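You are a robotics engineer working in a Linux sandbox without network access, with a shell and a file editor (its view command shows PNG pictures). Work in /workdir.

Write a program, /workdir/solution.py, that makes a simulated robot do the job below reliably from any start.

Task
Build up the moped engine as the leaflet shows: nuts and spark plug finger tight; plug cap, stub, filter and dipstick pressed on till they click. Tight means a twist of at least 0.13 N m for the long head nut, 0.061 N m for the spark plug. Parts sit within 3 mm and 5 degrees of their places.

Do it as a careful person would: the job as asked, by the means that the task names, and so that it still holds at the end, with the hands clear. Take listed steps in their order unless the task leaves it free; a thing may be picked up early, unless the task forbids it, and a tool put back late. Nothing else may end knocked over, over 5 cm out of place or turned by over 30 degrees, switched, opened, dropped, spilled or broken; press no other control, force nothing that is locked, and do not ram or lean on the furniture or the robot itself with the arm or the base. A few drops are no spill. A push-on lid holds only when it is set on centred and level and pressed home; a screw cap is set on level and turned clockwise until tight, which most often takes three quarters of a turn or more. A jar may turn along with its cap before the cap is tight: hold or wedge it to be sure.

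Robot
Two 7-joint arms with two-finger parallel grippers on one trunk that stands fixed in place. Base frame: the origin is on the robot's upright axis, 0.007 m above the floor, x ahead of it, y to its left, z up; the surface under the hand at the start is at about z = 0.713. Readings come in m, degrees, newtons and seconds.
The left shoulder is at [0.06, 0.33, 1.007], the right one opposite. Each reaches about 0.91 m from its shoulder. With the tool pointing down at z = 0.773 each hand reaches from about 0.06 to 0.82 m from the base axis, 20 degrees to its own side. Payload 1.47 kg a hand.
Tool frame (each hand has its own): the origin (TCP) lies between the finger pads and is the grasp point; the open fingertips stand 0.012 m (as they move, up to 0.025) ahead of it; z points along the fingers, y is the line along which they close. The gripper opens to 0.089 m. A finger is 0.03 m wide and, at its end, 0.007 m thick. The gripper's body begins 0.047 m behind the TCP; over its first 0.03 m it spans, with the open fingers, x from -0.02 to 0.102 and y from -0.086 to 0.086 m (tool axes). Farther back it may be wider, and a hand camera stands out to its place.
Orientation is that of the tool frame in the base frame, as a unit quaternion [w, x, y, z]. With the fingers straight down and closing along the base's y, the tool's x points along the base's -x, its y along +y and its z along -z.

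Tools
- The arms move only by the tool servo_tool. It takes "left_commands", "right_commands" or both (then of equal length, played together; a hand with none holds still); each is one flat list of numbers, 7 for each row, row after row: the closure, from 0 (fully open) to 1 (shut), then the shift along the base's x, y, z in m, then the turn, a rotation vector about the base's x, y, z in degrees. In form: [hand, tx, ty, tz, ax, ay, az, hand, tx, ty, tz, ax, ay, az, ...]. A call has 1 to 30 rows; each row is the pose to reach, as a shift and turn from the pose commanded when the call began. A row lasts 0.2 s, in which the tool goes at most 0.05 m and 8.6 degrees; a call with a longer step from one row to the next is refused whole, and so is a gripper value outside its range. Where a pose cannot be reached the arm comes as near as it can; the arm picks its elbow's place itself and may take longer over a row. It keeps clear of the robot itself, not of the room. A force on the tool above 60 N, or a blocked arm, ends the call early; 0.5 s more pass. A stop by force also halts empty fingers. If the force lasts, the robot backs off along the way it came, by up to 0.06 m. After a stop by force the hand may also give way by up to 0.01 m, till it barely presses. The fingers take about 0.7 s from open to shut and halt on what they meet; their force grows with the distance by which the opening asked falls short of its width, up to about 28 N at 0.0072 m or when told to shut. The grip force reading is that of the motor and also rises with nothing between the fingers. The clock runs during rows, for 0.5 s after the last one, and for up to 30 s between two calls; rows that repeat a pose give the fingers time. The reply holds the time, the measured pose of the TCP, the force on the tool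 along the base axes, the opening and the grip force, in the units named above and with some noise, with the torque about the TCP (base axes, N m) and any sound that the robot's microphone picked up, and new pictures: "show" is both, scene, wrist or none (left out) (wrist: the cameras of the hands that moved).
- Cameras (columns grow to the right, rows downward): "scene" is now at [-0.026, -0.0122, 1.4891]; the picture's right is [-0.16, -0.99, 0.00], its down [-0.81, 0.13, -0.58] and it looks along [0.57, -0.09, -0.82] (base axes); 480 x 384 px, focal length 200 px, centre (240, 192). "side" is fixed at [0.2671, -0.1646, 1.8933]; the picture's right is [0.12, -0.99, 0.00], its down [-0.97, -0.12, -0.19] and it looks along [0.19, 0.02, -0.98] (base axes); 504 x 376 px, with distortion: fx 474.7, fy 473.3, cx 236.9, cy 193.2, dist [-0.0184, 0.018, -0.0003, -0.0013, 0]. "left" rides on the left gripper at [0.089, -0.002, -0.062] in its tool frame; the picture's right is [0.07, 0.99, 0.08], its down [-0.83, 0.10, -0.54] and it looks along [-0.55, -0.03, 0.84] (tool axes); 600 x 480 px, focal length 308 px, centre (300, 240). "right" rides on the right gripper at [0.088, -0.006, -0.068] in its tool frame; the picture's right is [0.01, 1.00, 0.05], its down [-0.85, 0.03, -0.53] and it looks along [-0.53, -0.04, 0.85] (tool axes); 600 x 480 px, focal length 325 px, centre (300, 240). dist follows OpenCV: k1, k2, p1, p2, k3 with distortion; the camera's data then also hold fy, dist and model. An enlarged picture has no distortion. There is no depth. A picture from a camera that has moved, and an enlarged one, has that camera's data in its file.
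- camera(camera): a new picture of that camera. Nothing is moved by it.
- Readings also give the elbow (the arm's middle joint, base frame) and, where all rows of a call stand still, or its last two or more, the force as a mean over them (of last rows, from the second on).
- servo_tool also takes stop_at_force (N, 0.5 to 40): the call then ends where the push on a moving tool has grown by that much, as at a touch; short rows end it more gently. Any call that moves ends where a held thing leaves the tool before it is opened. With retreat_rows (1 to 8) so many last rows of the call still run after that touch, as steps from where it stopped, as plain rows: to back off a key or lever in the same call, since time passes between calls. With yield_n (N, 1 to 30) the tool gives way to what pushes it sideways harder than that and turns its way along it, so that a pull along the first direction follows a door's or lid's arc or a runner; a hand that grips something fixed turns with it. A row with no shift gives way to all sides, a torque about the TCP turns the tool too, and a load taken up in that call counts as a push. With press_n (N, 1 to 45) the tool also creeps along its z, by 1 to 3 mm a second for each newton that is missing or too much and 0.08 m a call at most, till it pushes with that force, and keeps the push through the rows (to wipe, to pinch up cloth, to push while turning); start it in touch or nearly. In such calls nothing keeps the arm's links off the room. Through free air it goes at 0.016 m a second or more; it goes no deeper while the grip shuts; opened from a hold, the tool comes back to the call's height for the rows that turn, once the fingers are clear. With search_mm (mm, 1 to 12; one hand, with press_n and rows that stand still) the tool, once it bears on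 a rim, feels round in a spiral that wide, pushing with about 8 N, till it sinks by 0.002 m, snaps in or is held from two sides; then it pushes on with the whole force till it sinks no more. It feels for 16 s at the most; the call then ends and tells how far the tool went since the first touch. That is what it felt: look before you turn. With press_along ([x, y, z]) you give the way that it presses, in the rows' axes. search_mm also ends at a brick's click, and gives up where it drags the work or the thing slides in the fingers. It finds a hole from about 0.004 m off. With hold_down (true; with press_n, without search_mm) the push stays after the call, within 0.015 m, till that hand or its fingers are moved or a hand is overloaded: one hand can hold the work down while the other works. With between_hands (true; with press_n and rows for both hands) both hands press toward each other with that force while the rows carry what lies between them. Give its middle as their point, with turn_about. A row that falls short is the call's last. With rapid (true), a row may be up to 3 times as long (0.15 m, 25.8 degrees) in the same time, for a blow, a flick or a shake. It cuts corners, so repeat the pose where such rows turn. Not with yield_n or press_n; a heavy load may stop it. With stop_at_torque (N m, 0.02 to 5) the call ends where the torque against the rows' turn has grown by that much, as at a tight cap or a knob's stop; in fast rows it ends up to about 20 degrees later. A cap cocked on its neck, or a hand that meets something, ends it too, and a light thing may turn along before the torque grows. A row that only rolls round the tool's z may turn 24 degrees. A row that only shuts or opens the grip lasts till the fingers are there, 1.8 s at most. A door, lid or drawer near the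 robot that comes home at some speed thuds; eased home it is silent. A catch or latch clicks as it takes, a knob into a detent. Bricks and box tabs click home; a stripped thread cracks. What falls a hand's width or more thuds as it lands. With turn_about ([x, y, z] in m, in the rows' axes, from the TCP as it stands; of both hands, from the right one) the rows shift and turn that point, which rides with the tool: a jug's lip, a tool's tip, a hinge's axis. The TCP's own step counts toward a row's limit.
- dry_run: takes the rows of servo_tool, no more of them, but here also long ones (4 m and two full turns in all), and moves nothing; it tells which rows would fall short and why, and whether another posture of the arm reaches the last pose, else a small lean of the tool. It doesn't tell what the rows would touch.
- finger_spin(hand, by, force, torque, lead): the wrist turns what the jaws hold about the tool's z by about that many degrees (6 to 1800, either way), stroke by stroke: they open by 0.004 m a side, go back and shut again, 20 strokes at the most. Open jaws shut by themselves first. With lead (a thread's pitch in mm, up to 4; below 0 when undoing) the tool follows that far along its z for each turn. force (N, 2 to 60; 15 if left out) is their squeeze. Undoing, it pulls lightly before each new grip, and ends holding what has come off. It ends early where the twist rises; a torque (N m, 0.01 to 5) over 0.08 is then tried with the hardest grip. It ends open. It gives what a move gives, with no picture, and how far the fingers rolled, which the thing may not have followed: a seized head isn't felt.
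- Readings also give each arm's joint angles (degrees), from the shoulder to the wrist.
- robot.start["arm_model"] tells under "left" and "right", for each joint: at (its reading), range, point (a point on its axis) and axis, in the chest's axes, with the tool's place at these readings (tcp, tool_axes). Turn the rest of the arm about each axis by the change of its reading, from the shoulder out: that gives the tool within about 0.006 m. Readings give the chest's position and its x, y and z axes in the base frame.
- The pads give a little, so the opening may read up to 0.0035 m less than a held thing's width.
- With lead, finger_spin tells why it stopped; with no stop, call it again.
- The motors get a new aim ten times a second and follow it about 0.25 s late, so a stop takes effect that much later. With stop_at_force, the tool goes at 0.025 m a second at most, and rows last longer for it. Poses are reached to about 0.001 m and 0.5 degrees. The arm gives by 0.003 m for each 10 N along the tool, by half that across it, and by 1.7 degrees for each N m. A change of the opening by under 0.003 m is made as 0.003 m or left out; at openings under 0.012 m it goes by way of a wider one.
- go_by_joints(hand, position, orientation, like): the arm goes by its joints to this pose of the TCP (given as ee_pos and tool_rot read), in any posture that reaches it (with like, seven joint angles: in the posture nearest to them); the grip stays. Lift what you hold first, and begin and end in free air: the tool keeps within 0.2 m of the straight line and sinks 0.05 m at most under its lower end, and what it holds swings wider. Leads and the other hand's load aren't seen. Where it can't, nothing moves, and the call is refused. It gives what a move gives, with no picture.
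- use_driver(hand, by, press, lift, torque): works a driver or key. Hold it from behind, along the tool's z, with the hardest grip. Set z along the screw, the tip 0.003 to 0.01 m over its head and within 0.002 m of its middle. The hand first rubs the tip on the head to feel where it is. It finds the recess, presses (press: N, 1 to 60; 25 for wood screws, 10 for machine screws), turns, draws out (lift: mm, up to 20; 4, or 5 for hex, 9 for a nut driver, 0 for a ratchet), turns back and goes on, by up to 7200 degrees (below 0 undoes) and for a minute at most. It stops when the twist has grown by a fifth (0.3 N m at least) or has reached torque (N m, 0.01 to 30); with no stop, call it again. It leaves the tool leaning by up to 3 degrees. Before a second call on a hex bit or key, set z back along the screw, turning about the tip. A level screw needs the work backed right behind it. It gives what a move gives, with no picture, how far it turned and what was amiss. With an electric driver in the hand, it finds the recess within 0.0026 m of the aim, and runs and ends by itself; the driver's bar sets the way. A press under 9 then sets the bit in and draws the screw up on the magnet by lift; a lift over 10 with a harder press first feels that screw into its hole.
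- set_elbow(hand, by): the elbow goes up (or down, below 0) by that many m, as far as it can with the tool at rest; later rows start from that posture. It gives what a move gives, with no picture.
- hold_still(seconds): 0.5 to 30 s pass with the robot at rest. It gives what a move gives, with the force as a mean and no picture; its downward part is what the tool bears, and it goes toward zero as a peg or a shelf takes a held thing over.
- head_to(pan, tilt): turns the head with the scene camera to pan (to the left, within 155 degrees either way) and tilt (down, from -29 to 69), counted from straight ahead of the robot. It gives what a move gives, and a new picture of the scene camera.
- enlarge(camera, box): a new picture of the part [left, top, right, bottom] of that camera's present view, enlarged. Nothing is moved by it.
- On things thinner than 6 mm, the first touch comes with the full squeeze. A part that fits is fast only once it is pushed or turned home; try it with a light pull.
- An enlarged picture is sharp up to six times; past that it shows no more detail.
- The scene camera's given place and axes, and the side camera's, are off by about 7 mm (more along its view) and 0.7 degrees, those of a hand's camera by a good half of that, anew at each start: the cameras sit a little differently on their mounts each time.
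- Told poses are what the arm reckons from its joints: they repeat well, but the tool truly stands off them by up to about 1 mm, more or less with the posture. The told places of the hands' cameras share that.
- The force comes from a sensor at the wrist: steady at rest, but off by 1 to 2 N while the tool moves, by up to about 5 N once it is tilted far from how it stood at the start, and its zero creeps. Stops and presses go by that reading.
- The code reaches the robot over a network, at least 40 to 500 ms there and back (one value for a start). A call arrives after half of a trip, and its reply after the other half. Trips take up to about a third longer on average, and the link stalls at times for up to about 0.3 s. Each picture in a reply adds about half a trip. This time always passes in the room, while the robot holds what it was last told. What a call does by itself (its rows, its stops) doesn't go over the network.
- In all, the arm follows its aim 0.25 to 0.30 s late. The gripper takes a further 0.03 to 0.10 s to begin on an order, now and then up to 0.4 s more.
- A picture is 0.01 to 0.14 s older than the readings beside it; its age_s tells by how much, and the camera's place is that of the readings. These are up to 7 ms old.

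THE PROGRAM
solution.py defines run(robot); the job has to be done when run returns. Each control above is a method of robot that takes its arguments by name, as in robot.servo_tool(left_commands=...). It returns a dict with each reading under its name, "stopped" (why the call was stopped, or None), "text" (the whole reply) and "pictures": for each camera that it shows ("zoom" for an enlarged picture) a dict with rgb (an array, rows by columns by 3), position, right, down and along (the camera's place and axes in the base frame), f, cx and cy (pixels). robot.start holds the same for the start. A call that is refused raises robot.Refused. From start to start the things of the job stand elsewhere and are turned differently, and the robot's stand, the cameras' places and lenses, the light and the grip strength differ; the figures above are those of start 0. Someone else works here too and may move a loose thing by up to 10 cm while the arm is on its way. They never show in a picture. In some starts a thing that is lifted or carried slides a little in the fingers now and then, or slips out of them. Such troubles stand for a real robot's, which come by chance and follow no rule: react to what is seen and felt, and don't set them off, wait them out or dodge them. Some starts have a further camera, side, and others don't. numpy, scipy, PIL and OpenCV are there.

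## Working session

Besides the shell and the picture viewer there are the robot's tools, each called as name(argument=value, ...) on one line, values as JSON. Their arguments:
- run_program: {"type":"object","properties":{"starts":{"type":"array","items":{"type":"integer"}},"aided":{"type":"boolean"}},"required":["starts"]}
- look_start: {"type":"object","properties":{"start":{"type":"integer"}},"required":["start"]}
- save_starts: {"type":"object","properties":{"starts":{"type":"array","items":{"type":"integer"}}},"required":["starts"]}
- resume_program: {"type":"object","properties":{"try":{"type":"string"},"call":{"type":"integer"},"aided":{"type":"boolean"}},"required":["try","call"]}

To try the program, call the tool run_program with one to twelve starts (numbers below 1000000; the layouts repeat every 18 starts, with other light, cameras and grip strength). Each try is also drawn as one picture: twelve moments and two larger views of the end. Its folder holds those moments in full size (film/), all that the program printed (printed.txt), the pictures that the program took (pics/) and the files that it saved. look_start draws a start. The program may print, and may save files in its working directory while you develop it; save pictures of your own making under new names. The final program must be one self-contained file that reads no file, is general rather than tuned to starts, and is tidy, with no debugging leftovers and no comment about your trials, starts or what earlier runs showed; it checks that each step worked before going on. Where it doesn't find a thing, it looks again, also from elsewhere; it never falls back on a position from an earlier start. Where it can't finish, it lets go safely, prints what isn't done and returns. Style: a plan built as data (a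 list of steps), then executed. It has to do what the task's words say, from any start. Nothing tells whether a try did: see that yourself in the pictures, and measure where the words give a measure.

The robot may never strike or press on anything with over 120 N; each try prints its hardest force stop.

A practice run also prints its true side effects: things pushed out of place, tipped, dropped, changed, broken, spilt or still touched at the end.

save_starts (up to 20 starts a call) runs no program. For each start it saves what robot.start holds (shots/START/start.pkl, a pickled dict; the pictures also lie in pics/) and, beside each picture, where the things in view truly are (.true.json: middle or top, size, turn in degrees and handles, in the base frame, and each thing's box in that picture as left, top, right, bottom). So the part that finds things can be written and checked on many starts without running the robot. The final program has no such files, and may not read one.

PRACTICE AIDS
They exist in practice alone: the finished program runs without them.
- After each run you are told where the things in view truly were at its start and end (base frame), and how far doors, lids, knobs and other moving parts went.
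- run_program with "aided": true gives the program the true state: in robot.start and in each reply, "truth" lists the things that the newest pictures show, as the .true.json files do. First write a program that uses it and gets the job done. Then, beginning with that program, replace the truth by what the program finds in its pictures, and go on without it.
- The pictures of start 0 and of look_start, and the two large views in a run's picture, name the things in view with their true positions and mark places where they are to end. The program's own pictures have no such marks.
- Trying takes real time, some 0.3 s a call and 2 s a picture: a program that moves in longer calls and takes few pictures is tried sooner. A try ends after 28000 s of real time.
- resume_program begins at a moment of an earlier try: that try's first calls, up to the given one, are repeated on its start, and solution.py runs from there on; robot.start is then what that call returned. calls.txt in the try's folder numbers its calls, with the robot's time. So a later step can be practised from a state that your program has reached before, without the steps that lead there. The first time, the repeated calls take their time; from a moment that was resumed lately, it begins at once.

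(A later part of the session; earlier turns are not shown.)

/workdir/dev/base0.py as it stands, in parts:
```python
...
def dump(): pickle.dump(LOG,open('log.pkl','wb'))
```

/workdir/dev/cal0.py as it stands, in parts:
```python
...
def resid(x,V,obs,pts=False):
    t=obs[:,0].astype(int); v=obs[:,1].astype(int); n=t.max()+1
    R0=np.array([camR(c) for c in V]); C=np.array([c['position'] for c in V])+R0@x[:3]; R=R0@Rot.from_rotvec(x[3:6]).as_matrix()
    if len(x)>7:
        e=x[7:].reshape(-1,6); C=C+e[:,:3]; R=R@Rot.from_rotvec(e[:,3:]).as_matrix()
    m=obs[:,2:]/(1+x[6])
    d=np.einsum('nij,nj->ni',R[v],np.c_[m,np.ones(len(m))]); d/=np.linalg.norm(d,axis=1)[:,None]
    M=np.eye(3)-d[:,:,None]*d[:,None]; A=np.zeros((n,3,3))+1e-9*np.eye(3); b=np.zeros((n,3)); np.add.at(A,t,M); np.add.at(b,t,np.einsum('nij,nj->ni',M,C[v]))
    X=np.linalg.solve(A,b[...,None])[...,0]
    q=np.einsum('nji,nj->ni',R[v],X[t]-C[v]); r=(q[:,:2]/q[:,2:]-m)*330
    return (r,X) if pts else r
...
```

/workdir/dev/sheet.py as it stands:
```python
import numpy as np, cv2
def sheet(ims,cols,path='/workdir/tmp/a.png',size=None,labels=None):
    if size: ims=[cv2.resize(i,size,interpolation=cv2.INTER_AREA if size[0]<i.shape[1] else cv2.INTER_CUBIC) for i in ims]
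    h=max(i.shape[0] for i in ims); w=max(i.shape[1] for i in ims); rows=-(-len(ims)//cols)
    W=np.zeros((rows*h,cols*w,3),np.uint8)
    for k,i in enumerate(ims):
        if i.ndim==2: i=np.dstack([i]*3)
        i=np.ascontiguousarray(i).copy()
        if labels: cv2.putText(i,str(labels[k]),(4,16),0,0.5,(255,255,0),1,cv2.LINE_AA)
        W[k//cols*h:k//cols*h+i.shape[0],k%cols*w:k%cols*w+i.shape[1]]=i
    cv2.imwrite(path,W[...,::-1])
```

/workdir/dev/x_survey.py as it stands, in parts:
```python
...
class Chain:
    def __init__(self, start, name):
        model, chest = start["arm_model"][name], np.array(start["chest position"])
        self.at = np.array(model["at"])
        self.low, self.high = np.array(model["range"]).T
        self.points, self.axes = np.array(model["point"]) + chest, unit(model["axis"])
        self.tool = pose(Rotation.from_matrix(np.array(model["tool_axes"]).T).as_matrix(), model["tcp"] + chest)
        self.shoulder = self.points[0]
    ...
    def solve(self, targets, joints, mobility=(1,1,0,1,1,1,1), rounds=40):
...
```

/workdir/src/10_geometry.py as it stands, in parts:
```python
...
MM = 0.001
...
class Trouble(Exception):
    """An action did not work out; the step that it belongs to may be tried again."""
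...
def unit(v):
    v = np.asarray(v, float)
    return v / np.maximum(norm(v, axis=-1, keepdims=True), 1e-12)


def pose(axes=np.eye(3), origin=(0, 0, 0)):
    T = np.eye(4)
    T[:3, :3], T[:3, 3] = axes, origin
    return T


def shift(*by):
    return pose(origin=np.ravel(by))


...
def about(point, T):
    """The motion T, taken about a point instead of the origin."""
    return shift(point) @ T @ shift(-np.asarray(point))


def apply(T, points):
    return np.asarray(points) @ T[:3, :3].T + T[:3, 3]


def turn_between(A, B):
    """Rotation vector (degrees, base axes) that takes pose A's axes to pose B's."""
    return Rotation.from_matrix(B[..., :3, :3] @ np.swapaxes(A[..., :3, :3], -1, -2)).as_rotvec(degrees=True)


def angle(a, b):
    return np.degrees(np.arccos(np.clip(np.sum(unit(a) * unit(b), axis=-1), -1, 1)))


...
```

View /workdir/tmp/a.png

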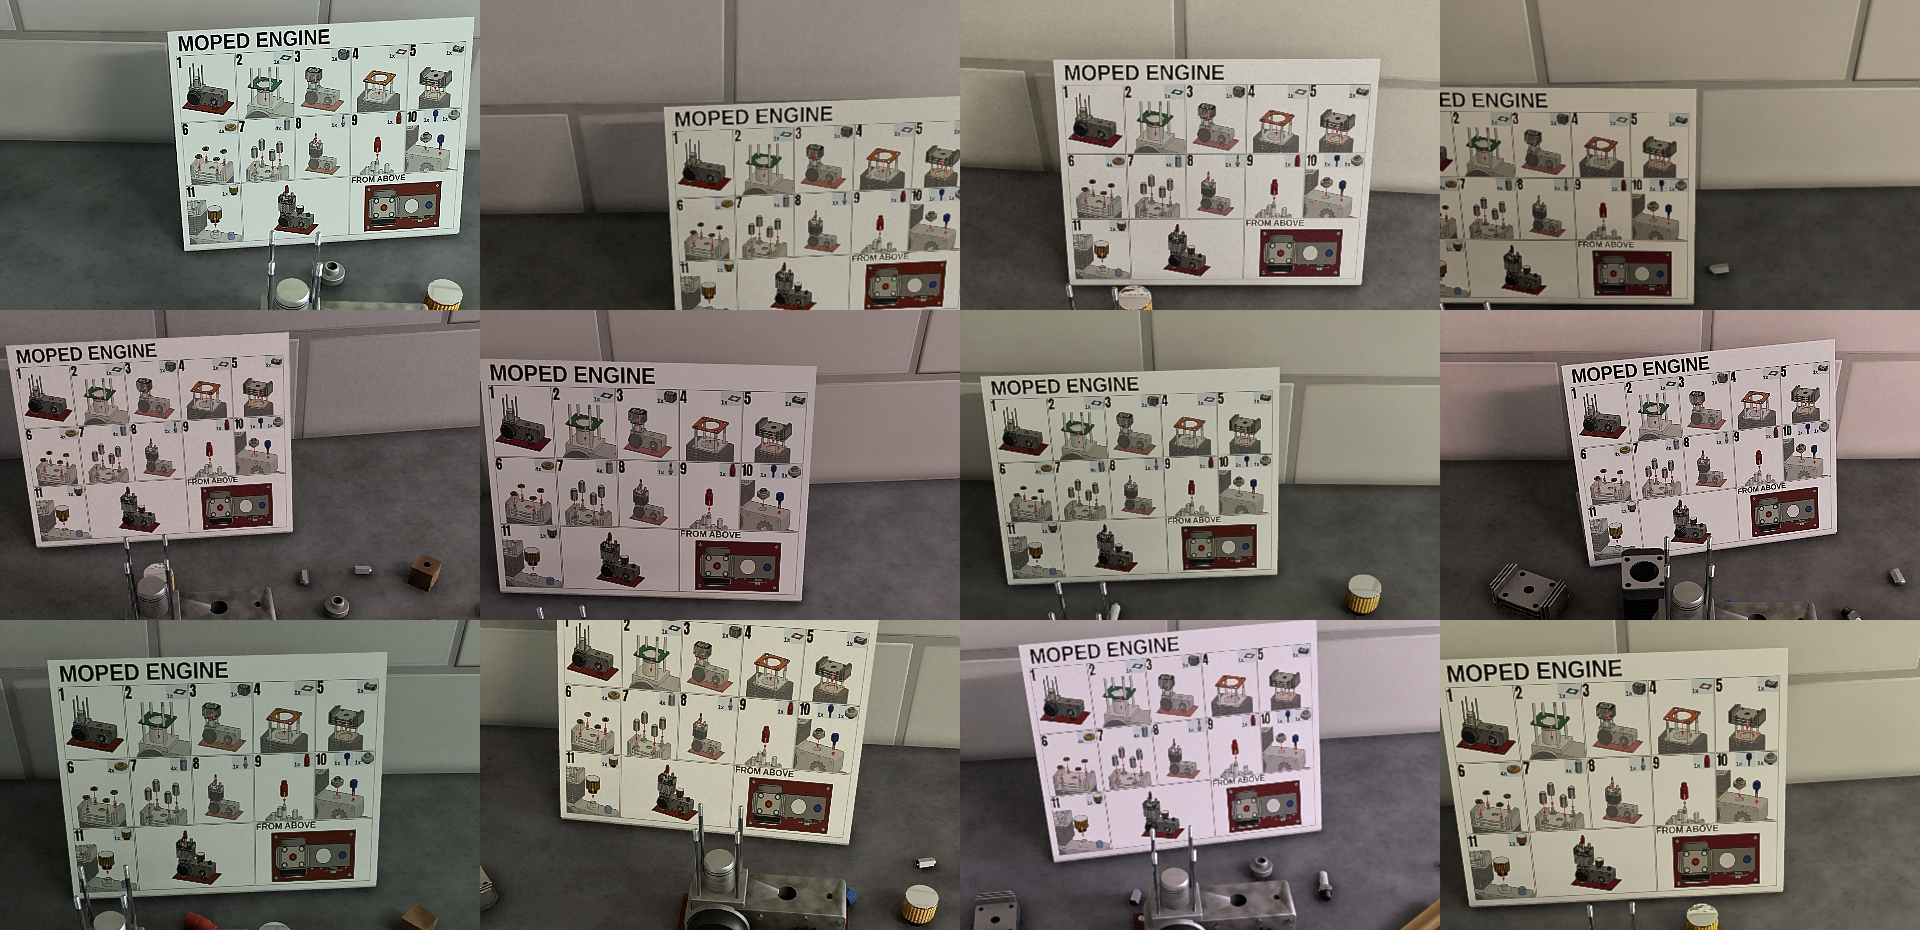

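```bash
cd /workdir; cat > src/20_shapes.py <<'E'
# ---------------------------------------------------------------- shapes

def disc(radius, z, sides=32, at=(0, 0)):
    a = (np.arange(sides) + 0.5) * 2 * np.pi / sides
    return np.c_[at[0] + radius * np.cos(a), at[1] + radius * np.sin(a), np.full(sides, z)]


def slab(length, width, z, corner=0, at=(0, 0)):
    """Outline of a rectangle with rounded corners."""
    ring = disc(1, z, 20 if corner else 4)
    ring[:, :2] = at + corner * ring[:, :2] + np.sign(ring[:, :2]) * (length / 2 - corner, width / 2 - corner)
    return ring


def lathe(*profile, sides=32, at=(0, 0)):
    """A solid is a stack of convex outlines; this one is turned from (radius, height) pairs."""
    return np.array([disc(r, z, sides, at) for r, z in profile])


def block(length, width, low, high, corner=0, at=(0, 0)):
    return np.array([slab(length, width, z, corner, at) for z in (low, high)])


class Shape:
    """Solids whose edges show, bulk that only hides and blocks, and flat marks such as the mouths of holes."""

    def __init__(self, solids=(), bulk=(), marks=(), size=1.0):
        solids, bulk, marks = ([size * s for s in group] for group in (solids, bulk, marks))
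        edges = [e for s in solids for e in self.solid_edges(s)] + [self.mark_edges(m) for m in marks]
        edges = np.concatenate([np.stack(e, -2).reshape(-1, 4, 3) for e in edges] + [np.zeros((0, 4, 3))])
        self.tail, self.head, self.one_side, self.other_side = edges.transpose(1, 0, 2)
        bend = angle(self.one_side, self.other_side)
        self.is_mark = np.arange(len(edges)) >= len(edges) - sum(map(len, marks))
        self.is_crease = (bend > 38) | self.is_mark
        self.pieces = [s[i:i + 2] for s in solids + bulk for i in range(len(s) - 1)
                       if norm(s[i].mean(0) - s[i + 1].mean(0)) > 1e-5]
        self.corners = np.concatenate([p.reshape(-1, 3) for p in self.pieces])
        self.middle = (self.corners.min(0) + self.corners.max(0)) / 2
        self.radius = norm(self.corners - self.middle, axis=1).max()

    @staticmethod
    def faces(solid):
        """Outward normals of the bottom, of each band of sides, and of the top."""
        ahead = np.roll(solid, -1, 1) - solid
        up = np.broadcast_to(unit(np.cross(solid[0], ahead[0]).sum(0)), solid[:1].shape)
        return np.concatenate([-up, unit(np.cross(ahead[:-1], np.diff(solid, axis=0))), up])

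    def solid_edges(self, solid):
        faces = self.faces(solid)
        return [(solid, np.roll(solid, -1, 1), faces[:-1], faces[1:]),
                (solid[:-1], solid[1:], np.roll(faces[1:-1], 1, 1), faces[1:-1])]

    def mark_edges(self, ring):
        up = self.faces(ring[None])[-1]
        return ring, np.roll(ring, -1, 0), up, up

    @cached_property
    def planes(self):
        normals, offsets = [], []
        for piece in self.pieces:
            bottom, sides, top = self.faces(piece)
            normals.append(np.r_[bottom[:1], sides, top[:1]])
            offsets.append(np.sum(normals[-1] * np.r_[piece[0, :1], piece[0], piece[1, :1]], 1))
        return np.concatenate(normals), np.concatenate(offsets), np.cumsum([0] + [len(n) for n in normals[:-1]])

    def hides(self, points, eye, margin=-0.12 * MM):
        """Which of the points lie in or behind the shape, grown by the margin, as seen from the eye."""
        normals, offsets, firsts = self.planes
        outside = points @ normals.T - offsets - margin
        rate = (eye - points) @ normals.T
        crossing = -outside / np.where(abs(rate) < 1e-12, 1e-12, rate)
        enters = np.maximum.reduceat(np.where(rate < 0, crossing, 0), firsts, axis=1)
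        leaves = np.minimum.reduceat(np.where(rate >= 0, crossing, 1), firsts, axis=1)
        return (np.maximum(enters, 0) < leaves).any(1)

    def contour(self, eye, count):
        """Evenly spread points on the edges that show from the eye: the points and their edges' directions."""
        sight = eye - self.tail
        one, other = np.sum(self.one_side * sight, 1) > 0, np.sum(self.other_side * sight, 1) > 0
        span = self.head - self.tail
        length = norm(np.cross(span, unit(sight)), axis=1) * ((one != other) | (one & self.is_crease))
        length *= 1 + self.is_mark
        ends = np.cumsum(length + 1e-15)
        along = (np.arange(count) + 0.5) / count * ends[-1]
        edge = np.searchsorted(ends, along)
        points = self.head[edge] - span[edge] * ((ends[edge] - along) / (length[edge] + 1e-15))[:, None]
        seen = ~self.hides(points, eye)
        return points[seen], unit(span[edge[seen]])


E
cat > src/30_views.py <<'E'
# ---------------------------------------------------------------- pictures

def told_pose(picture):
    axes = np.array([picture["right"], picture["down"], picture["along"]]).T
    return pose(Rotation.from_matrix(axes).as_matrix(), picture["position"])


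def sample(image, pixels):
    """Image values at (column, row) positions, whatever the layout of these."""
    flat = np.nan_to_num(pixels.reshape(-1, 2) - 0.5).clip(-9, 9999).astype(np.float32)
    padded = np.pad(flat, ((0, 1024 - len(flat) % 1024), (0, 0))).reshape(-1, 1024, 2)
    values = cv2.remap(image, padded, None, cv2.INTER_LINEAR, borderMode=cv2.BORDER_REPLICATE)
    return values.reshape(-1, *image.shape[2:])[:len(flat)].reshape(pixels.shape[:-1] + image.shape[2:])


class View:
    """A picture, its camera's pose, and the things (shape, pose) that ride in front of that camera."""

    def __init__(self, picture, camera, screens=()):
        self.rgb, self.f, self.centre = picture["rgb"], picture["f"], np.array([picture["cx"], picture["cy"]])
        self.size = np.array(self.rgb.shape[1::-1])
        self.camera, self.screens = camera, list(screens)

    @property
    def eye(self):
        return self.camera[:3, 3]

    def project(self, points):
        local = (points - self.eye) @ self.camera[:3, :3]
        return self.centre + self.f * local[..., :2] / np.maximum(local[..., 2:], 1e-3)

    def rays(self, pixels):
        return unit(np.c_[(pixels - self.centre) / self.f, np.ones(len(pixels))]) @ self.camera[:3, :3].T

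    def pixel_size(self, point):
        return max((point - self.eye) @ self.camera[:3, 2], 1e-3) / self.f

    def sees(self, points, screens=()):
        pixels = self.project(points)
        seen = ((pixels > 2) & (pixels < self.size - 2)).all(1)
        for group, margin in ((self.screens, 0.6 * MM), (screens, -0.4 * MM)):
            for shape, T in group:
                back = inv(T)
                seen[seen] = ~shape.hides(apply(back, points[seen]), apply(back, self.eye), margin)
        return seen

    @cached_property
    def tones(self):
        """Lightness and two colour differences, scaled so that an edge counts alike in light and shade."""
        red, green, blue = np.log(cv2.GaussianBlur(self.rgb.astype(np.float32), (0, 0), 0.8) + 40).transpose(2, 0, 1)
        return np.dstack([(red + green + blue) / 3, 1.3 * (red - green), (red + green) / 2 - blue])

    @cached_property
    def edges(self):
        """Edge direction as a doubled angle, of length 1 on a clear edge and near 0 on plain ground."""
        du, dv = (cv2.Scharr(self.tones, cv2.CV_32F, *order) / 32 for order in ((1, 0), (0, 1)))
        power = (du * du + dv * dv).sum(2)
        grain = max(9 * np.median(power), 0.008 ** 2)
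        return np.dstack([(du * du - dv * dv).sum(2), 2 * (du * dv).sum(2)]) / (power + grain)[..., None]


def track_features(views):
    """Spots that several views show: for each sighting its spot, its view and its ray in the camera."""
    sift = cv2.SIFT_create(1500, contrastThreshold=0.008, enable_precise_upscale=True)
    pixels, looks = [], []
    for view in views:
        keys, look = sift.detectAndCompute(cv2.cvtColor(view.rgb, cv2.COLOR_RGB2GRAY), None)
        at = np.array([k.pt for k in keys]) + 0.5
        clear = view.sees(view.eye + view.rays(at))
        pixels.append(at[clear])
        looks.append(np.sqrt(look[clear] / look[clear].sum(1, keepdims=True)))
    links = []
    for i, j in itertools.combinations(range(len(views)), 2):
        pairs = cv2.BFMatcher().knnMatch(looks[i], looks[j], k=2)
        a, b, doubt = np.array([(m.queryIdx, m.trainIdx, m.distance / (n.distance + 1e-9)) for m, n in pairs]).T
        a, b = a.astype(int), b.astype(int)
        ray_a, ray_b, base = views[i].rays(pixels[i][a]), views[j].rays(pixels[j][b]), views[j].eye - views[i].eye
        across = np.cross(ray_a, ray_b)
        depths = [np.sum(np.cross(base, r) * across, 1) / (np.sum(across ** 2, 1) + 1e-9) for r in (ray_b, ray_a)]
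        good = (doubt < 0.82) & (abs(unit(across) @ base) < 0.03) & (np.min(depths, 0) > 0.15)
        links += [(d, (i, m), (j, n)) for d, m, n in zip(doubt[good], a[good], b[good])]
    group = {}
    for _, a, b in sorted(links):
        one, other = group.get(a, (a,)), group.get(b, (b,))
        if not {v for v, _ in one} & {v for v, _ in other}:
            group.update(dict.fromkeys(one + other, one + other))
    rows = np.array([(spot, v, *(pixels[v][k] - views[v].centre) / views[v].f, 1)
                     for spot, sightings in enumerate(sorted(set(group.values()))) for v, k in sightings])
    return rows[:, 0].astype(int), rows[:, 1].astype(int), unit(rows[:, 2:])


def calibrate(views):
    """The correction to a hand camera's pose under which its views agree, and the spots that they show."""
    spot, index, ray = track_features(views)
    cameras = np.array([v.camera for v in views])
    spread = np.array([4 * MM, 4 * MM, 15 * MM, 0.01, 0.01, 0.01])

    def correction(x):
        return pose(Rotation.from_rotvec(x[3:]).as_matrix(), x[:3])

    def meet(x, use):
        at = (cameras @ correction(x))[index]
        sight = np.einsum("nij,nj->ni", at[:, :3, :3], ray)
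        across = (np.eye(3) - sight[:, :, None] * sight[:, None]) * (use + 1e-6)[:, None, None]
        firsts = np.flatnonzero(np.diff(spot, prepend=-1))
        spots = np.linalg.solve(np.add.reduceat(across, firsts) + 1e-15 * np.eye(3),
                                np.add.reduceat(across @ at[:, :3, 3:], firsts))[..., 0]
        return (unit(spots[spot] - at[:, :3, 3]) - sight) * views[0].f, spots

    def cost(x, use, soft):
        miss = meet(x, use)[0][use]
        return np.r_[(miss / np.sqrt(1 + np.sum(miss ** 2, 1, keepdims=True) / soft ** 2)).ravel(), 0.3 * x / spread]

    x = np.zeros(6)
    for soft in (8, 3, 1.2, 0.7):
        use = np.ones(len(spot), bool)
        for _ in range(4):
            miss = norm(meet(x, use)[0], axis=1) * use
            use &= (miss < 2 * soft) | (miss < ndimage.maximum(miss, spot, spot))
            use &= np.bincount(spot, use)[spot] > 1
        x = least_squares(cost, x, x_scale=spread, args=(use, soft), max_nfev=30).x
    miss, spots = meet(x, use)
    sound = np.bincount(spot, use & (norm(miss, axis=1) < 0.7)) > 1
    if sound.sum() < 60:
        raise Trouble("the hand camera's pictures do not agree")
    return correction(x), spots[sound]


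E
cat > dev/load.py <<'E'
import glob,sys,pickle,time,os
sys.path.insert(0,'/workdir/dev')
from sheet import sheet
for f in sorted(glob.glob('/workdir/src/*.py')): exec(compile(open(f).read(),f,'exec'))
np.set_printoptions(suppress=True,linewidth=170,precision=4)
def survey_data(s): return pickle.load(open(f'/workdir/data/survey_{s}.pkl','rb'))
E
cat > tmp/r.py <<'E'
exec(open('dev/load.py').read())
CAL={}
for s in range(18,30):
    D=survey_data(s)
    for n in('left','right'):
        C=[c for c in D['log'] if c['cam']==n and c['tag']=='survey']; t=time.time()
        V=[View(c,told_pose(c)) for c in C]
        fix,spots=calibrate(V); t=time.time()-t
        M=np.array([inv(c['T'])@told_pose(c) for c in C]); mount=pose(Rotation.from_matrix(M[:,:3,:3]).mean().as_matrix(),M[:,:3,3].mean(0))
        z=spots[(abs(spots[:,2]-0.72)<0.02),2]; z0=z[np.argmax([(abs(z-a)<0.001).sum() for a in z])]; z0=np.median(z[abs(z-z0)<0.002])
        f2=calibrate(V[:3]+V[4:6])[0]
        CAL[s,n]=dict(fix=fix,mount=mount,z=z0,spots=spots)
        print(s,n,len(spots),np.round(fix[:3,3]*1e3,1),np.round((f2-fix)[:3,3]*1e3,1),np.round(turn_between(np.eye(4),fix),2),'true',np.round((mount@fix)[:3,3]*1e3,1),'z %.4f'%z0,(abs(z-z0)<0.002).sum(),[t['foot_top_z'][0] for t in D['truth'] if t['name']=='cylinder head'],'%.1fs'%t)
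pickle.dump(CAL,open('data/cal.pkl','wb'))
print([(c['g'],c['gap']) for c in D['log'] if c['tag']=='fingers'])
D=survey_data(22)
sheet([c['rgb'] for c in D['log'] if c['tag']=='fingers'][:4]+[c['rgb'] for c in D['log'] if c['tag']=='gripper'],4,size=(450,360))
E
python3 tmp/r.py
```

```text
18 left 695 [-0.2  1.1  5.1] [ 0.  -0.1  0.3] [0.01 0.17 0.17] true [ 87.   -2.8 -58.9] z 0.7137 110 [0.713] 1.1s
18 right 766 [-0.6 -2.   1.6] [-0.1  0.2  0.3] [-0.07 -0.13 -0.06] true [ 91.5  -2.8 -64.4] z 0.7130 77 [0.713] 1.1s
19 left 745 [-0.7 -6.8  1.1] [-0.3 -0.3  0.2] [ 0.2  -0.2   0.16] true [ 92.5  -0.1 -60.1] z 0.7135 177 [0.715] 1.0s
19 right 1037 [-2.2 -2.2 -5.1] [-0.1 -0.5  0.5] [-0.26 -0.06  0.64] true [ 89.6   3.7 -67.7] z 0.7146 199 [0.715] 1.1s
20 left 865 [ 6.8 -0.1  8.7] [-1.3 -0.7  1.6] [ 0.27 -0.09  0.06] true [ 85.5   7.5 -59.6] z 0.7247 207 [0.724] 1.1s
20 right 929 [ 0.2 -5.3  7.9] [-0.1 -0.  -1.2] [ 0.4  -0.09 -0.16] true [ 87.1   2.7 -52.1] z 0.7254 184 [0.724] 1.1s
21 left 721 [-0.5  1.4 -3. ] [ 0.1  0.1 -1.8] [-0.33 -0.05 -0.08] true [ 83.6   2.9 -66.4] z 0.7275 50 [0.714] 1.0s
21 right 1091 [-1.4 -4.7  2.9] [ 0.1 -0.3  1.6] [ 0.03 -0.01 -0.22] true [ 94.7   0.7 -57.9] z 0.7135 94 [0.714] 1.1s
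22 left 628 [ 1.6 -0.1  2.5] [ 0.2 -0.3  0.3] [-0.1   0.2  -0.01] true [ 90.    7.5 -62.1] z 0.7193 108 [0.719] 1.0s
22 right 1420 [-4.2 -1.1  2.6] [0.1 0.2 0.4] [-0.11 -0.18  0.29] true [ 92.2  -6.9 -62.3] z 0.7184 142 [0.719] 1.4s
23 left 928 [ 0.8 -4.   2.8] [ 0.2 -0.4 -0.1] [0.12 0.03 0.54] true [ 90.8   6.4 -61.8] z 0.7169 114 [0.717] 1.1s
23 right 1407 [-3.  -3.4 -0.3] [-0.2  0.2 -0.6] [-0.01  0.35  0.04] true [ 95.3  -1.5 -61.1] z 0.7171 321 [0.717] 1.4s
24 left 1105 [ 2.3 -3.   7. ] [-0.3  0.2  0.4] [ 0.11 -0.39 -0.37] true [ 90.6   2.5 -58.5] z 0.7146 206 [0.714] 1.3s
24 right 1437 [-0.1 -2.2  2.6] [-0.6  0.8 -1.1] [ 0.02 -0.02 -0.32] true [ 95.3   4.1 -64.5] z 0.7119 535 [0.714] 1.3s
25 left 755 [ 0.1 -2.5 -6.7] [-0.3  0.1  0.2] [ 0.14  0.05 -0.02] true [ 98.7   3.1 -72. ] z 0.7289 199 [0.729] 1.0s
25 right 824 [-0.8 -0.2  0.4] [ 0.4 -0.3  0.1] [-0.27 -0.36  0.04] true [ 85.7   3.5 -66.5] z 0.7283 117 [0.729] 1.1s
26 left 714 [ 3.6 -3.  -8.7] [ 0.  -0.8  0.6] [-0.15 -0.04  0.22] true [ 94.3   0.5 -72.7] z 0.7230 100 [0.723] 1.1s
26 right 920 [-3.8  4.5  6.1] [0.1 0.1 0.4] [-0.54  0.39  0.22] true [ 78.4  -1.7 -58.8] z 0.7224 82 [0.723] 1.1s
27 left 1146 [-0.7  0.5  3.3] [0.2 0.1 0.2] [0.32 0.02 0.29] true [ 86.9  -2.8 -65.7] z 0.7251 218 [0.725] 1.0s
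27 right 800 [ 0.1  3.5 -0.8] [ 0.1 -0.2  1.1] [ 0.04 -0.49 -0.23] true [ 83.6   3.5 -65.7] z 0.7245 50 [0.725] 1.1s
28 left 806 [ 0.9  0.5 -5. ] [ 0.8 -0.2  2. ] [-0.16 -0.43 -0.38] true [ 89.2   3.3 -71.3] z 0.7195 127 [0.719] 1.1s
28 right 1417 [ 1.1 -6.1  3. ] [ 0.5 -0.7 -0.2] [0.16 0.36 0.18] true [ 90.4   2.2 -61.3] z 0.7186 159 [0.719] 1.6s
29 left 843 [0.5 2.2 9.1] [ 0.2  0.1 -0.9] [ 0.19 -0.1   0.13] true [ 79.3  -2.4 -61.3] z 0.7187 251 [0.719] 1.1s
29 right 1146 [-1.1 -2.7  7.6] [ 0.2 -0.2  1.1] [-0.22 -0.03  0.16] true [ 82.3  -3.2 -54.3] z 0.7187 411 [0.719] 1.1s
[(0.3, 0.0619), (0.6, 0.0361), (0.85, 0.0129), (1, 0.0), (0, 0.0888), (0.3, 0.0619), (0.6, 0.0361), (0.85, 0.0129), (1, 0.0), (0, 0.0888)]
```

View /workdir/tmp/a.png

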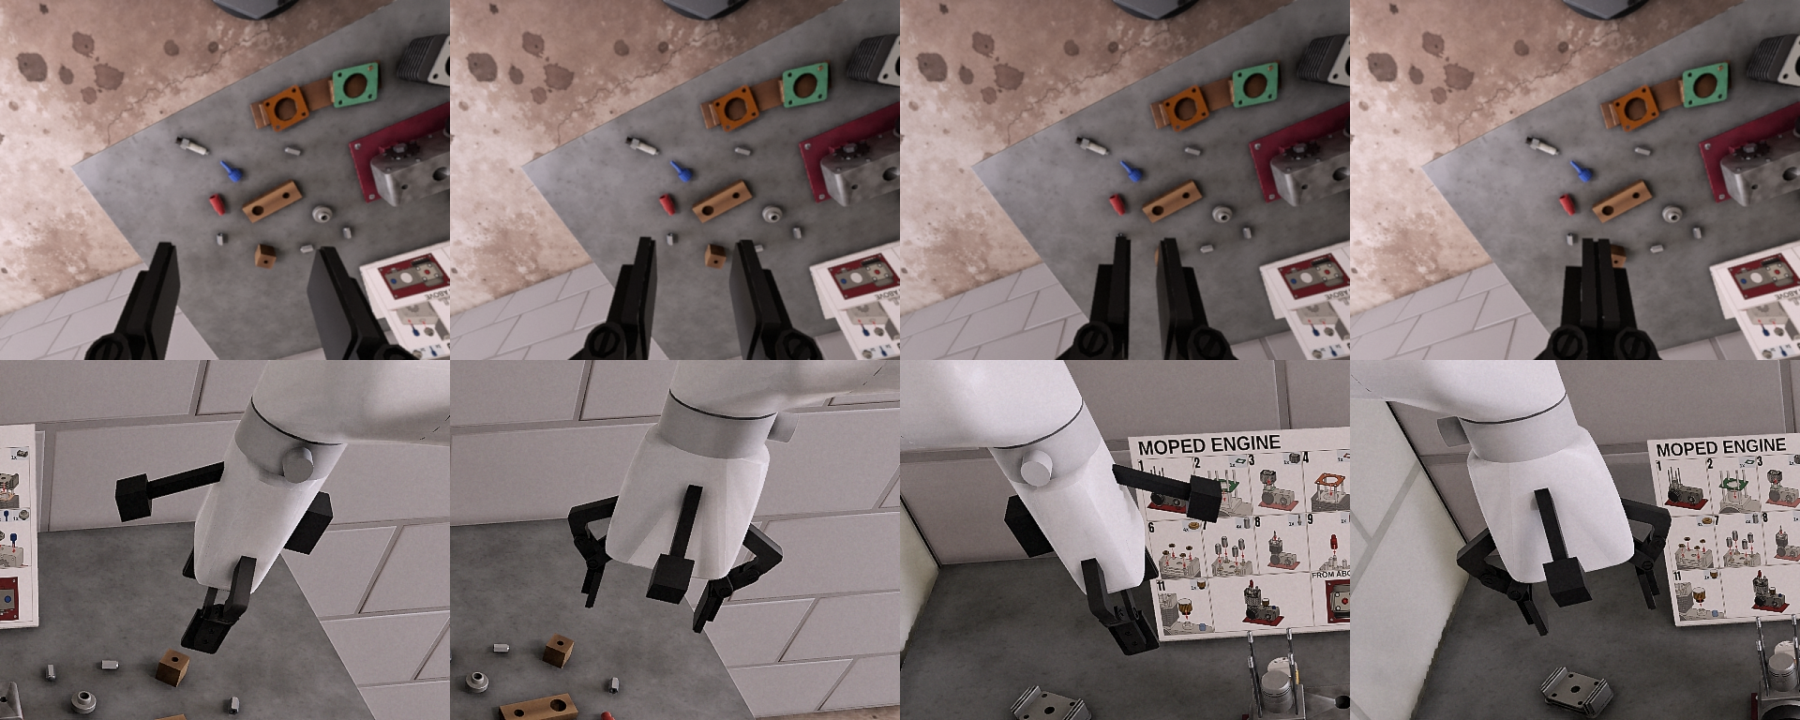

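```bash
cd /workdir; cat > src/35_fitting.py <<'E'
# ---------------------------------------------------------------- fitting shapes to pictures

Fit = namedtuple("Fit", "pose score growth")


def outline(shape, T, view, count, screens=()):
    """Points of a shape's edges that a view shows: in the base frame, in pixels, and the edges' normals there."""
    points, directions = shape.contour(apply(inv(T), view.eye), count)
    points, directions = apply(T, points), directions @ T[:3, :3].T
    seen = view.sees(points, screens)
    points, pixels = points[seen], view.project(points[seen])
    along = unit(view.project(points + 0.1 * MM * directions[seen]) - pixels)
    return points, pixels, along[:, ::-1] * (1, -1)


def nearest_edges(view, pixels, normals, reach):
    """How far along each normal the picture has an edge (pixels), and how clear that edge is (0 to 1)."""
    step = max(0.6, reach / 12)
    offsets = np.arange(-np.ceil(reach / step) - 2, np.ceil(reach / step) + 3) * step
    across = pixels[:, None] + offsets[:, None] * normals[:, None]
    aside = np.linspace(-3, 3, 5)[:, None, None, None] * (normals[:, None, ::-1] * (1, -1))
    profile = sample(view.smooth, across + aside).mean(0)
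    slope = norm(profile[:, 2:] - profile[:, :-2], axis=2) / (2 * step)
    before, here, after = slope[:, :-2], slope[:, 1:-1], slope[:, 2:]
    clarity = here ** 2 / (here ** 2 + view.grain ** 2)
    merit = clarity * here ** 0.4 * np.exp(-1.5 * (offsets[2:-2] / reach) ** 2) * ((here >= before) & (here > after))
    best = np.arange(len(pixels)), merit.argmax(1)
    vertex = (after - before)[best] / np.maximum(2 * (2 * here - before - after)[best], 1e-9)
    return offsets[2:-2][best[1]] + step * vertex.clip(-1, 1), clarity[best] * (merit[best] > 0)


def agreement(field, pixels, normals):
    """For each point, how well the picture's edges run the way that the normals ask (-1 to 1)."""
    doubled = np.stack([normals[..., 0] ** 2 - normals[..., 1] ** 2, 2 * normals[..., 0] * normals[..., 1]], -1)
    return np.sum(sample(field, pixels) * doubled, -1)


def likeness(shape, T, views, screens=()):
    """The share of a shape's edges that the views bear out; little counts if most of it is hidden."""
    values = np.concatenate([agreement(v.edges, *outline(shape, T, v, 300, screens)[1:]) for v in views])
    return values.sum() / max(len(values), 50 * len(views))


def refine(shape, T, views, slack, reach=2.5 * MM, screens=(), axes=np.eye(3), growth=0.0, count=300):
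    """Moves a shape onto the pictures' edges. Slack is how far it may shift (mm) and turn (degrees) by the axes."""
    spread = np.r_[np.multiply(slack[:3], MM), np.radians(slack[3:]), growth]
    moved, size = np.zeros(7), 1.0
    for window in np.r_[reach, np.geomspace(reach, 0.45 * MM, 6), 0.45 * MM]:
        centre, rows, misses = apply(T, shape.middle), [np.eye(7)], [-moved]
        for view in views:
            points, pixels, normals = outline(shape, T, view, count, screens)
            if len(points) < 3:
                continue
            span = max(window / view.pixel_size(centre), 1.8)
            miss, clarity = nearest_edges(view, pixels, normals, span)
            motions = [*axes.T[:, None], *np.cross(axes.T[:, None], points - centre), points - centre]
            rates = np.array([np.sum((view.project(points + 1e-5 * m) - pixels) * normals, 1) / 1e-5 for m in motions])
            noise = np.hypot(0.8, 0.25 * MM / view.pixel_size(centre))
            weight = np.sqrt(clarity / (1 + (3 * miss / span) ** 2)) / noise
            rows.append(rates.T * spread * weight[:, None])
            misses.append(miss * weight)
        step = np.linalg.lstsq(np.concatenate(rows), np.concatenate(misses), rcond=None)[0]
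        moved += step
        step = step * spread
        size *= 1 + step[6]
        change = pose(Rotation.from_rotvec(axes @ step[3:6]).as_matrix() * (1 + step[6]), axes @ step[:3])
        T = about(centre, change) @ T
    return Fit(pose(T[:3, :3] / size, T[:3, 3]), likeness(shape, T, views, screens), size)


def search(shape, poses, offsets, views, blur, screens=(), keep=3, count=90):
    """Tries each pose at each offset; returns the likeliest few as (score, pose)."""
    scores = np.zeros((len(poses), len(offsets)))
    counted = np.zeros(len(poses))
    for view in views:
        field = cv2.GaussianBlur(view.edges, (0, 0), max(0.5, blur / view.pixel_size(poses[0][:3, 3])))
        for k, T in enumerate(poses):
            points, _, normals = outline(shape, T, view, count, screens)
            scores[k] += agreement(field, view.project(points + offsets[:, None]), normals).sum(1)
            counted[k] += len(points)
    scores /= np.maximum(counted, 0.2 * count * len(views))[:, None]
    return [(scores[k].max(), shift(offsets[scores[k].argmax()]) @ poses[k]) for k in np.argsort(-scores.max(1))[:keep]]


def grid(reach, step, axes=(X, Y)):
    line = np.arange(-round(reach / step), round(reach / step) + 1) * step
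    return np.array(list(itertools.product(line, repeat=len(axes)))) @ np.array(axes)


E
python3 - <<'E'
s=open('/workdir/src/30_views.py').read()
s=s.replace('''    @cached_property
    def tones(self):''','''    @cached_property
    def smooth(self):
        return cv2.GaussianBlur(self.rgb.astype(np.float32), (0, 0), 0.8)

    @cached_property
    def grain(self):
        return max(1.0, 2 * np.median(norm(np.diff(self.smooth[::4], axis=1), axis=2)))

    @cached_property
    def tones(self):''').replace("np.log(cv2.GaussianBlur(self.rgb.astype(np.float32), (0, 0), 0.8) + 40)","np.log(self.smooth + 40)")
open('/workdir/src/30_views.py','w').write(s)
E
cat >> dev/load.py <<'E'
CAL=pickle.load(open('/workdir/data/cal.pkl','rb')) if os.path.exists('/workdir/data/cal.pkl') else {}
def mkview(s,c):
    v=View(c,told_pose(c)@CAL[s,c['cam']]['fix']); v.tool=told_pose(c)@inv(CAL[s,c['cam']]['mount']); v.c=c; return v
def draw(view,items,n=500,screens=(),up=1,gain=1):
    im=np.clip(view.rgb*float(gain),0,255).astype('u1')
    if up>1: im=cv2.resize(im,None,fx=up,fy=up,interpolation=cv2.INTER_CUBIC)
    for k,(shape,T) in enumerate(items):
        for u,v in outline(shape,T,view,n,screens)[1]*up: im[int(v),int(u)]=[(0,255,0),(255,255,0),(0,255,255),(255,0,255)][k%4]
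    return im
def plane_view(view,origin,ax,ay,half,res=0.1,gridmm=5):
    """picture resampled on a plane, mm grid"""
    a=np.arange(-half[0],half[0],res); b=np.arange(half[1],-half[1],-res)
    P=np.asarray(origin)+MM*(a[None,:,None]*ax+b[:,None,None]*ay); im=sample(view.rgb,view.project(P)).copy()
    for t in np.arange(-300,300,gridmm):
        i=int(round((t+half[0])/res)); j=int(round((half[1]-t)/res)); col=(255,255,0) if t==0 else (0,255,255) if t%(2*gridmm)==0 else (0,160,0)
        if 0<=i<im.shape[1]: im[::5,i]=col
        if 0<=j<im.shape[0]: im[j,::5]=col
    return im
E
cat > tmp/r.py <<'E'
exec(open('dev/load.py').read())
for s in range(18,30):
    D=survey_data(s); print(s,[t['size'] for t in D['truth'] if 'cyl' in t['name'] or 'dip' in t['name']],[(t['tilt'],t['foot_top_z']) for t in D['truth'] if 'dip' in t['name']])
ims=[];lab=[]
for s in (27,26,21,25):
  D=survey_data(s)
  sc=[t['size'][0] for t in D['truth'] if 'barrel' in t['name']][0]/0.096
  for name in('spark plug','spark plug cap','oil dipstick','long head nut'):
    C=[c for c in D['log'] if c['tag']==name]
    def ax(c): a=np.radians(c['thing']['yaw']); return np.array([np.cos(a),np.sin(a),0])
    if not C: continue
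    c=min(C,key=lambda c:angle(c['position']-c['thing']['centre'],Z)); v=mkview(s,c); t=c['thing']
    ims.append(plane_view(v,t['centre'],sc*np.cross(ax(c),Z),sc*ax(c),(40,20),0.17)); lab.append((s,name))
sheet(ims,4,labels=lab)
E
python3 tmp/r.py
```

```text
18 [[0.1, 0.063, 0.069], [0.099, 0.063, 0.033]] []
19 [[0.1, 0.063, 0.069], [0.099, 0.063, 0.033]] []
20 [[0.097, 0.061, 0.067], [0.097, 0.061, 0.032], [0.021, 0.021, 0.05], [0.035, 0.035, 0.036]] [(90, [0.724, 0.746]), (90, [0.724, 0.76])]
21 [[0.097, 0.061, 0.067], [0.097, 0.061, 0.032]] []
22 [[0.09, 0.056, 0.062], [0.089, 0.056, 0.03]] []
23 [[0.091, 0.057, 0.062], [0.09, 0.057, 0.03], [0.02, 0.02, 0.046], [0.033, 0.033, 0.034]] [(90, [0.717, 0.737]), (90, [0.717, 0.75])]
24 [[0.098, 0.062, 0.068], [0.098, 0.062, 0.033]] []
25 [[0.099, 0.062, 0.068], [0.098, 0.062, 0.033], [0.022, 0.022, 0.05]] [(90, [0.729, 0.75])]
26 [[0.098, 0.061, 0.068], [0.098, 0.061, 0.033]] []
27 [[0.096, 0.06, 0.066], [0.095, 0.06, 0.032]] []
28 [[0.09, 0.056, 0.062], [0.09, 0.056, 0.03]] []
29 [[0.092, 0.057, 0.063], [0.091, 0.057, 0.031], [0.02, 0.02, 0.047], [0.033, 0.033, 0.034]] [(90, [0.719, 0.739]), (90, [0.719, 0.752])]
```

View /workdir/tmp/a.png

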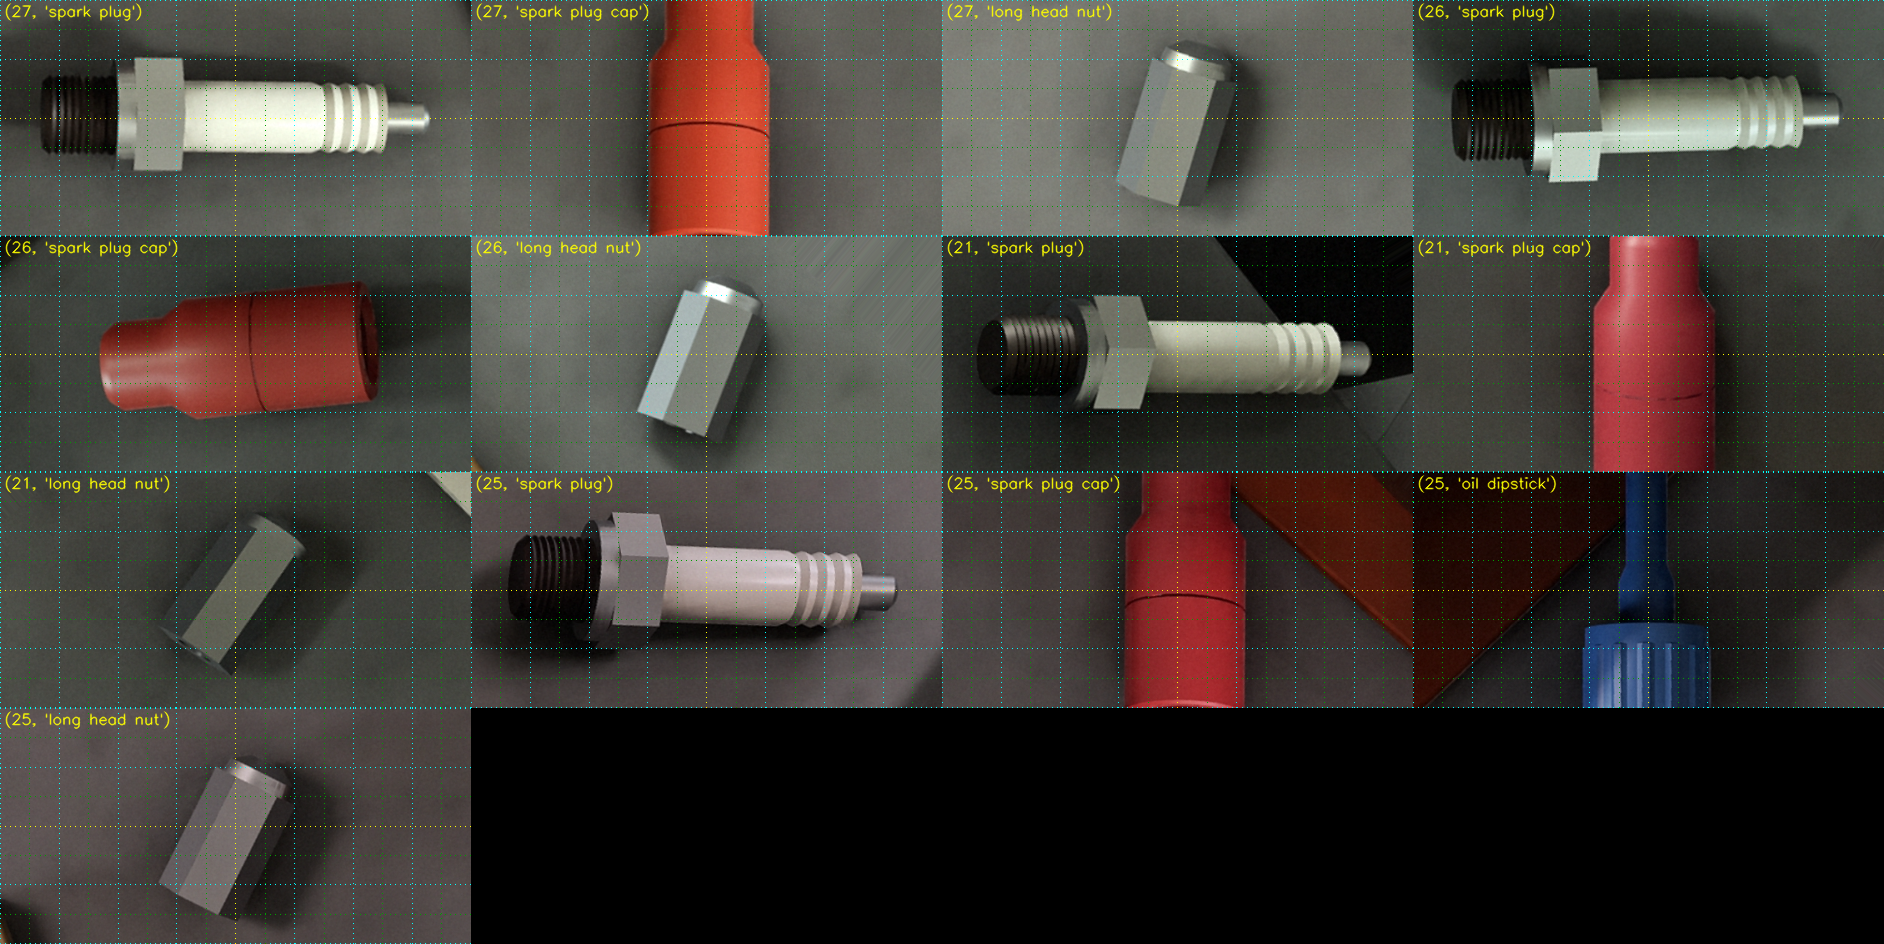

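```bash
cd /workdir; cat >> dev/load.py <<'E'
def geo4():
    L=pickle.load(open('/workdir/tmp/geo4.pkl','rb')); fix=calibrate([View(c,told_pose(c)) for c in L[:10]])[0]
    return [View(c,told_pose(c)@fix) for c in L]
def tri(*obs):
    A=0;b=0
    for v,uv in obs:
        d=v.rays(np.array([uv],float))[0]; M=np.eye(3)-np.outer(d,d); A=A+M; b=b+M@v.eye
    P=np.linalg.solve(A,b); return P
def onz(v,uv,z):
    d=v.rays(np.array([uv],float))[0]; return v.eye+d*(z-v.eye[2])/d[2]
E
cat > tmp/r.py <<'E'
exec(open('dev/load.py').read())
V=geo4(); sc=0.9375
P=[tri((V[10],a),(V[12],b)) for a,b in [((273,297),(375,335)),((409,293),(371,424)),((281,385),(254,339)),((403,383),(264,426))]]
print(np.array(P)); c=np.mean(P,0); ex=unit(P[1]+P[3]-P[0]-P[2]); ex[2]=0; ey=np.cross(Z,ex); E=pose(np.c_[ex,ey,Z],[c[0],c[1],0.719])
def loc(p): return np.round(apply(inv(E),p)*1000/sc,1)
print(loc(np.array(P)))
print('piston',loc(tri((V[10],(334,244)),(V[12],(313,280)))))
h=tri((V[10],(168,196)),(V[12],(306,68))); print('hole',loc(h),loc(onz(V[11],(242,277),h[2])))
d=tri((V[10],(262,143)),(V[12],(371,174))); print('deck',loc(d))
print('plate',[loc(onz(V[10],p,0.724)) for p in[(26,27),(426,9),(412,215),(50,46),(404,32)]])
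ims=[plane_view(V[i],E[:3,3]-0.045*ex+Z*(z-0.719),sc*ex,sc*ey,(125,75),0.3,10) for z in(0.724,h[2],d[2]) for i in(10,13)]
sheet(ims,2)
E
python3 tmp/r.py
```

```text
[[0.5753 0.0796 0.9132]
 [0.5709 0.1241 0.9134]
 [0.6165 0.0843 0.9127]
 [0.6117 0.1283 0.9133]]
[[-23.9  22.1 207.1]
 [ 23.8  21.9 207.3]
 [-23.5 -22.1 206.6]
 [ 23.7 -21.9 207.3]]
piston [ -0.   -0.2 140.8]
hole [-85.9  -0.2  89.2] [-139.7   -0.6   89.2]
deck [-32.9  31.1  96.4]
plate [array([-173.8,   69.8,    5.3]), array([59.7, 70.3,  5.3]), array([ 59.3, -67.8,   5.3]), array([-162.6,   58.3,    5.3]), array([47.7, 57.8,  5.3])]
```

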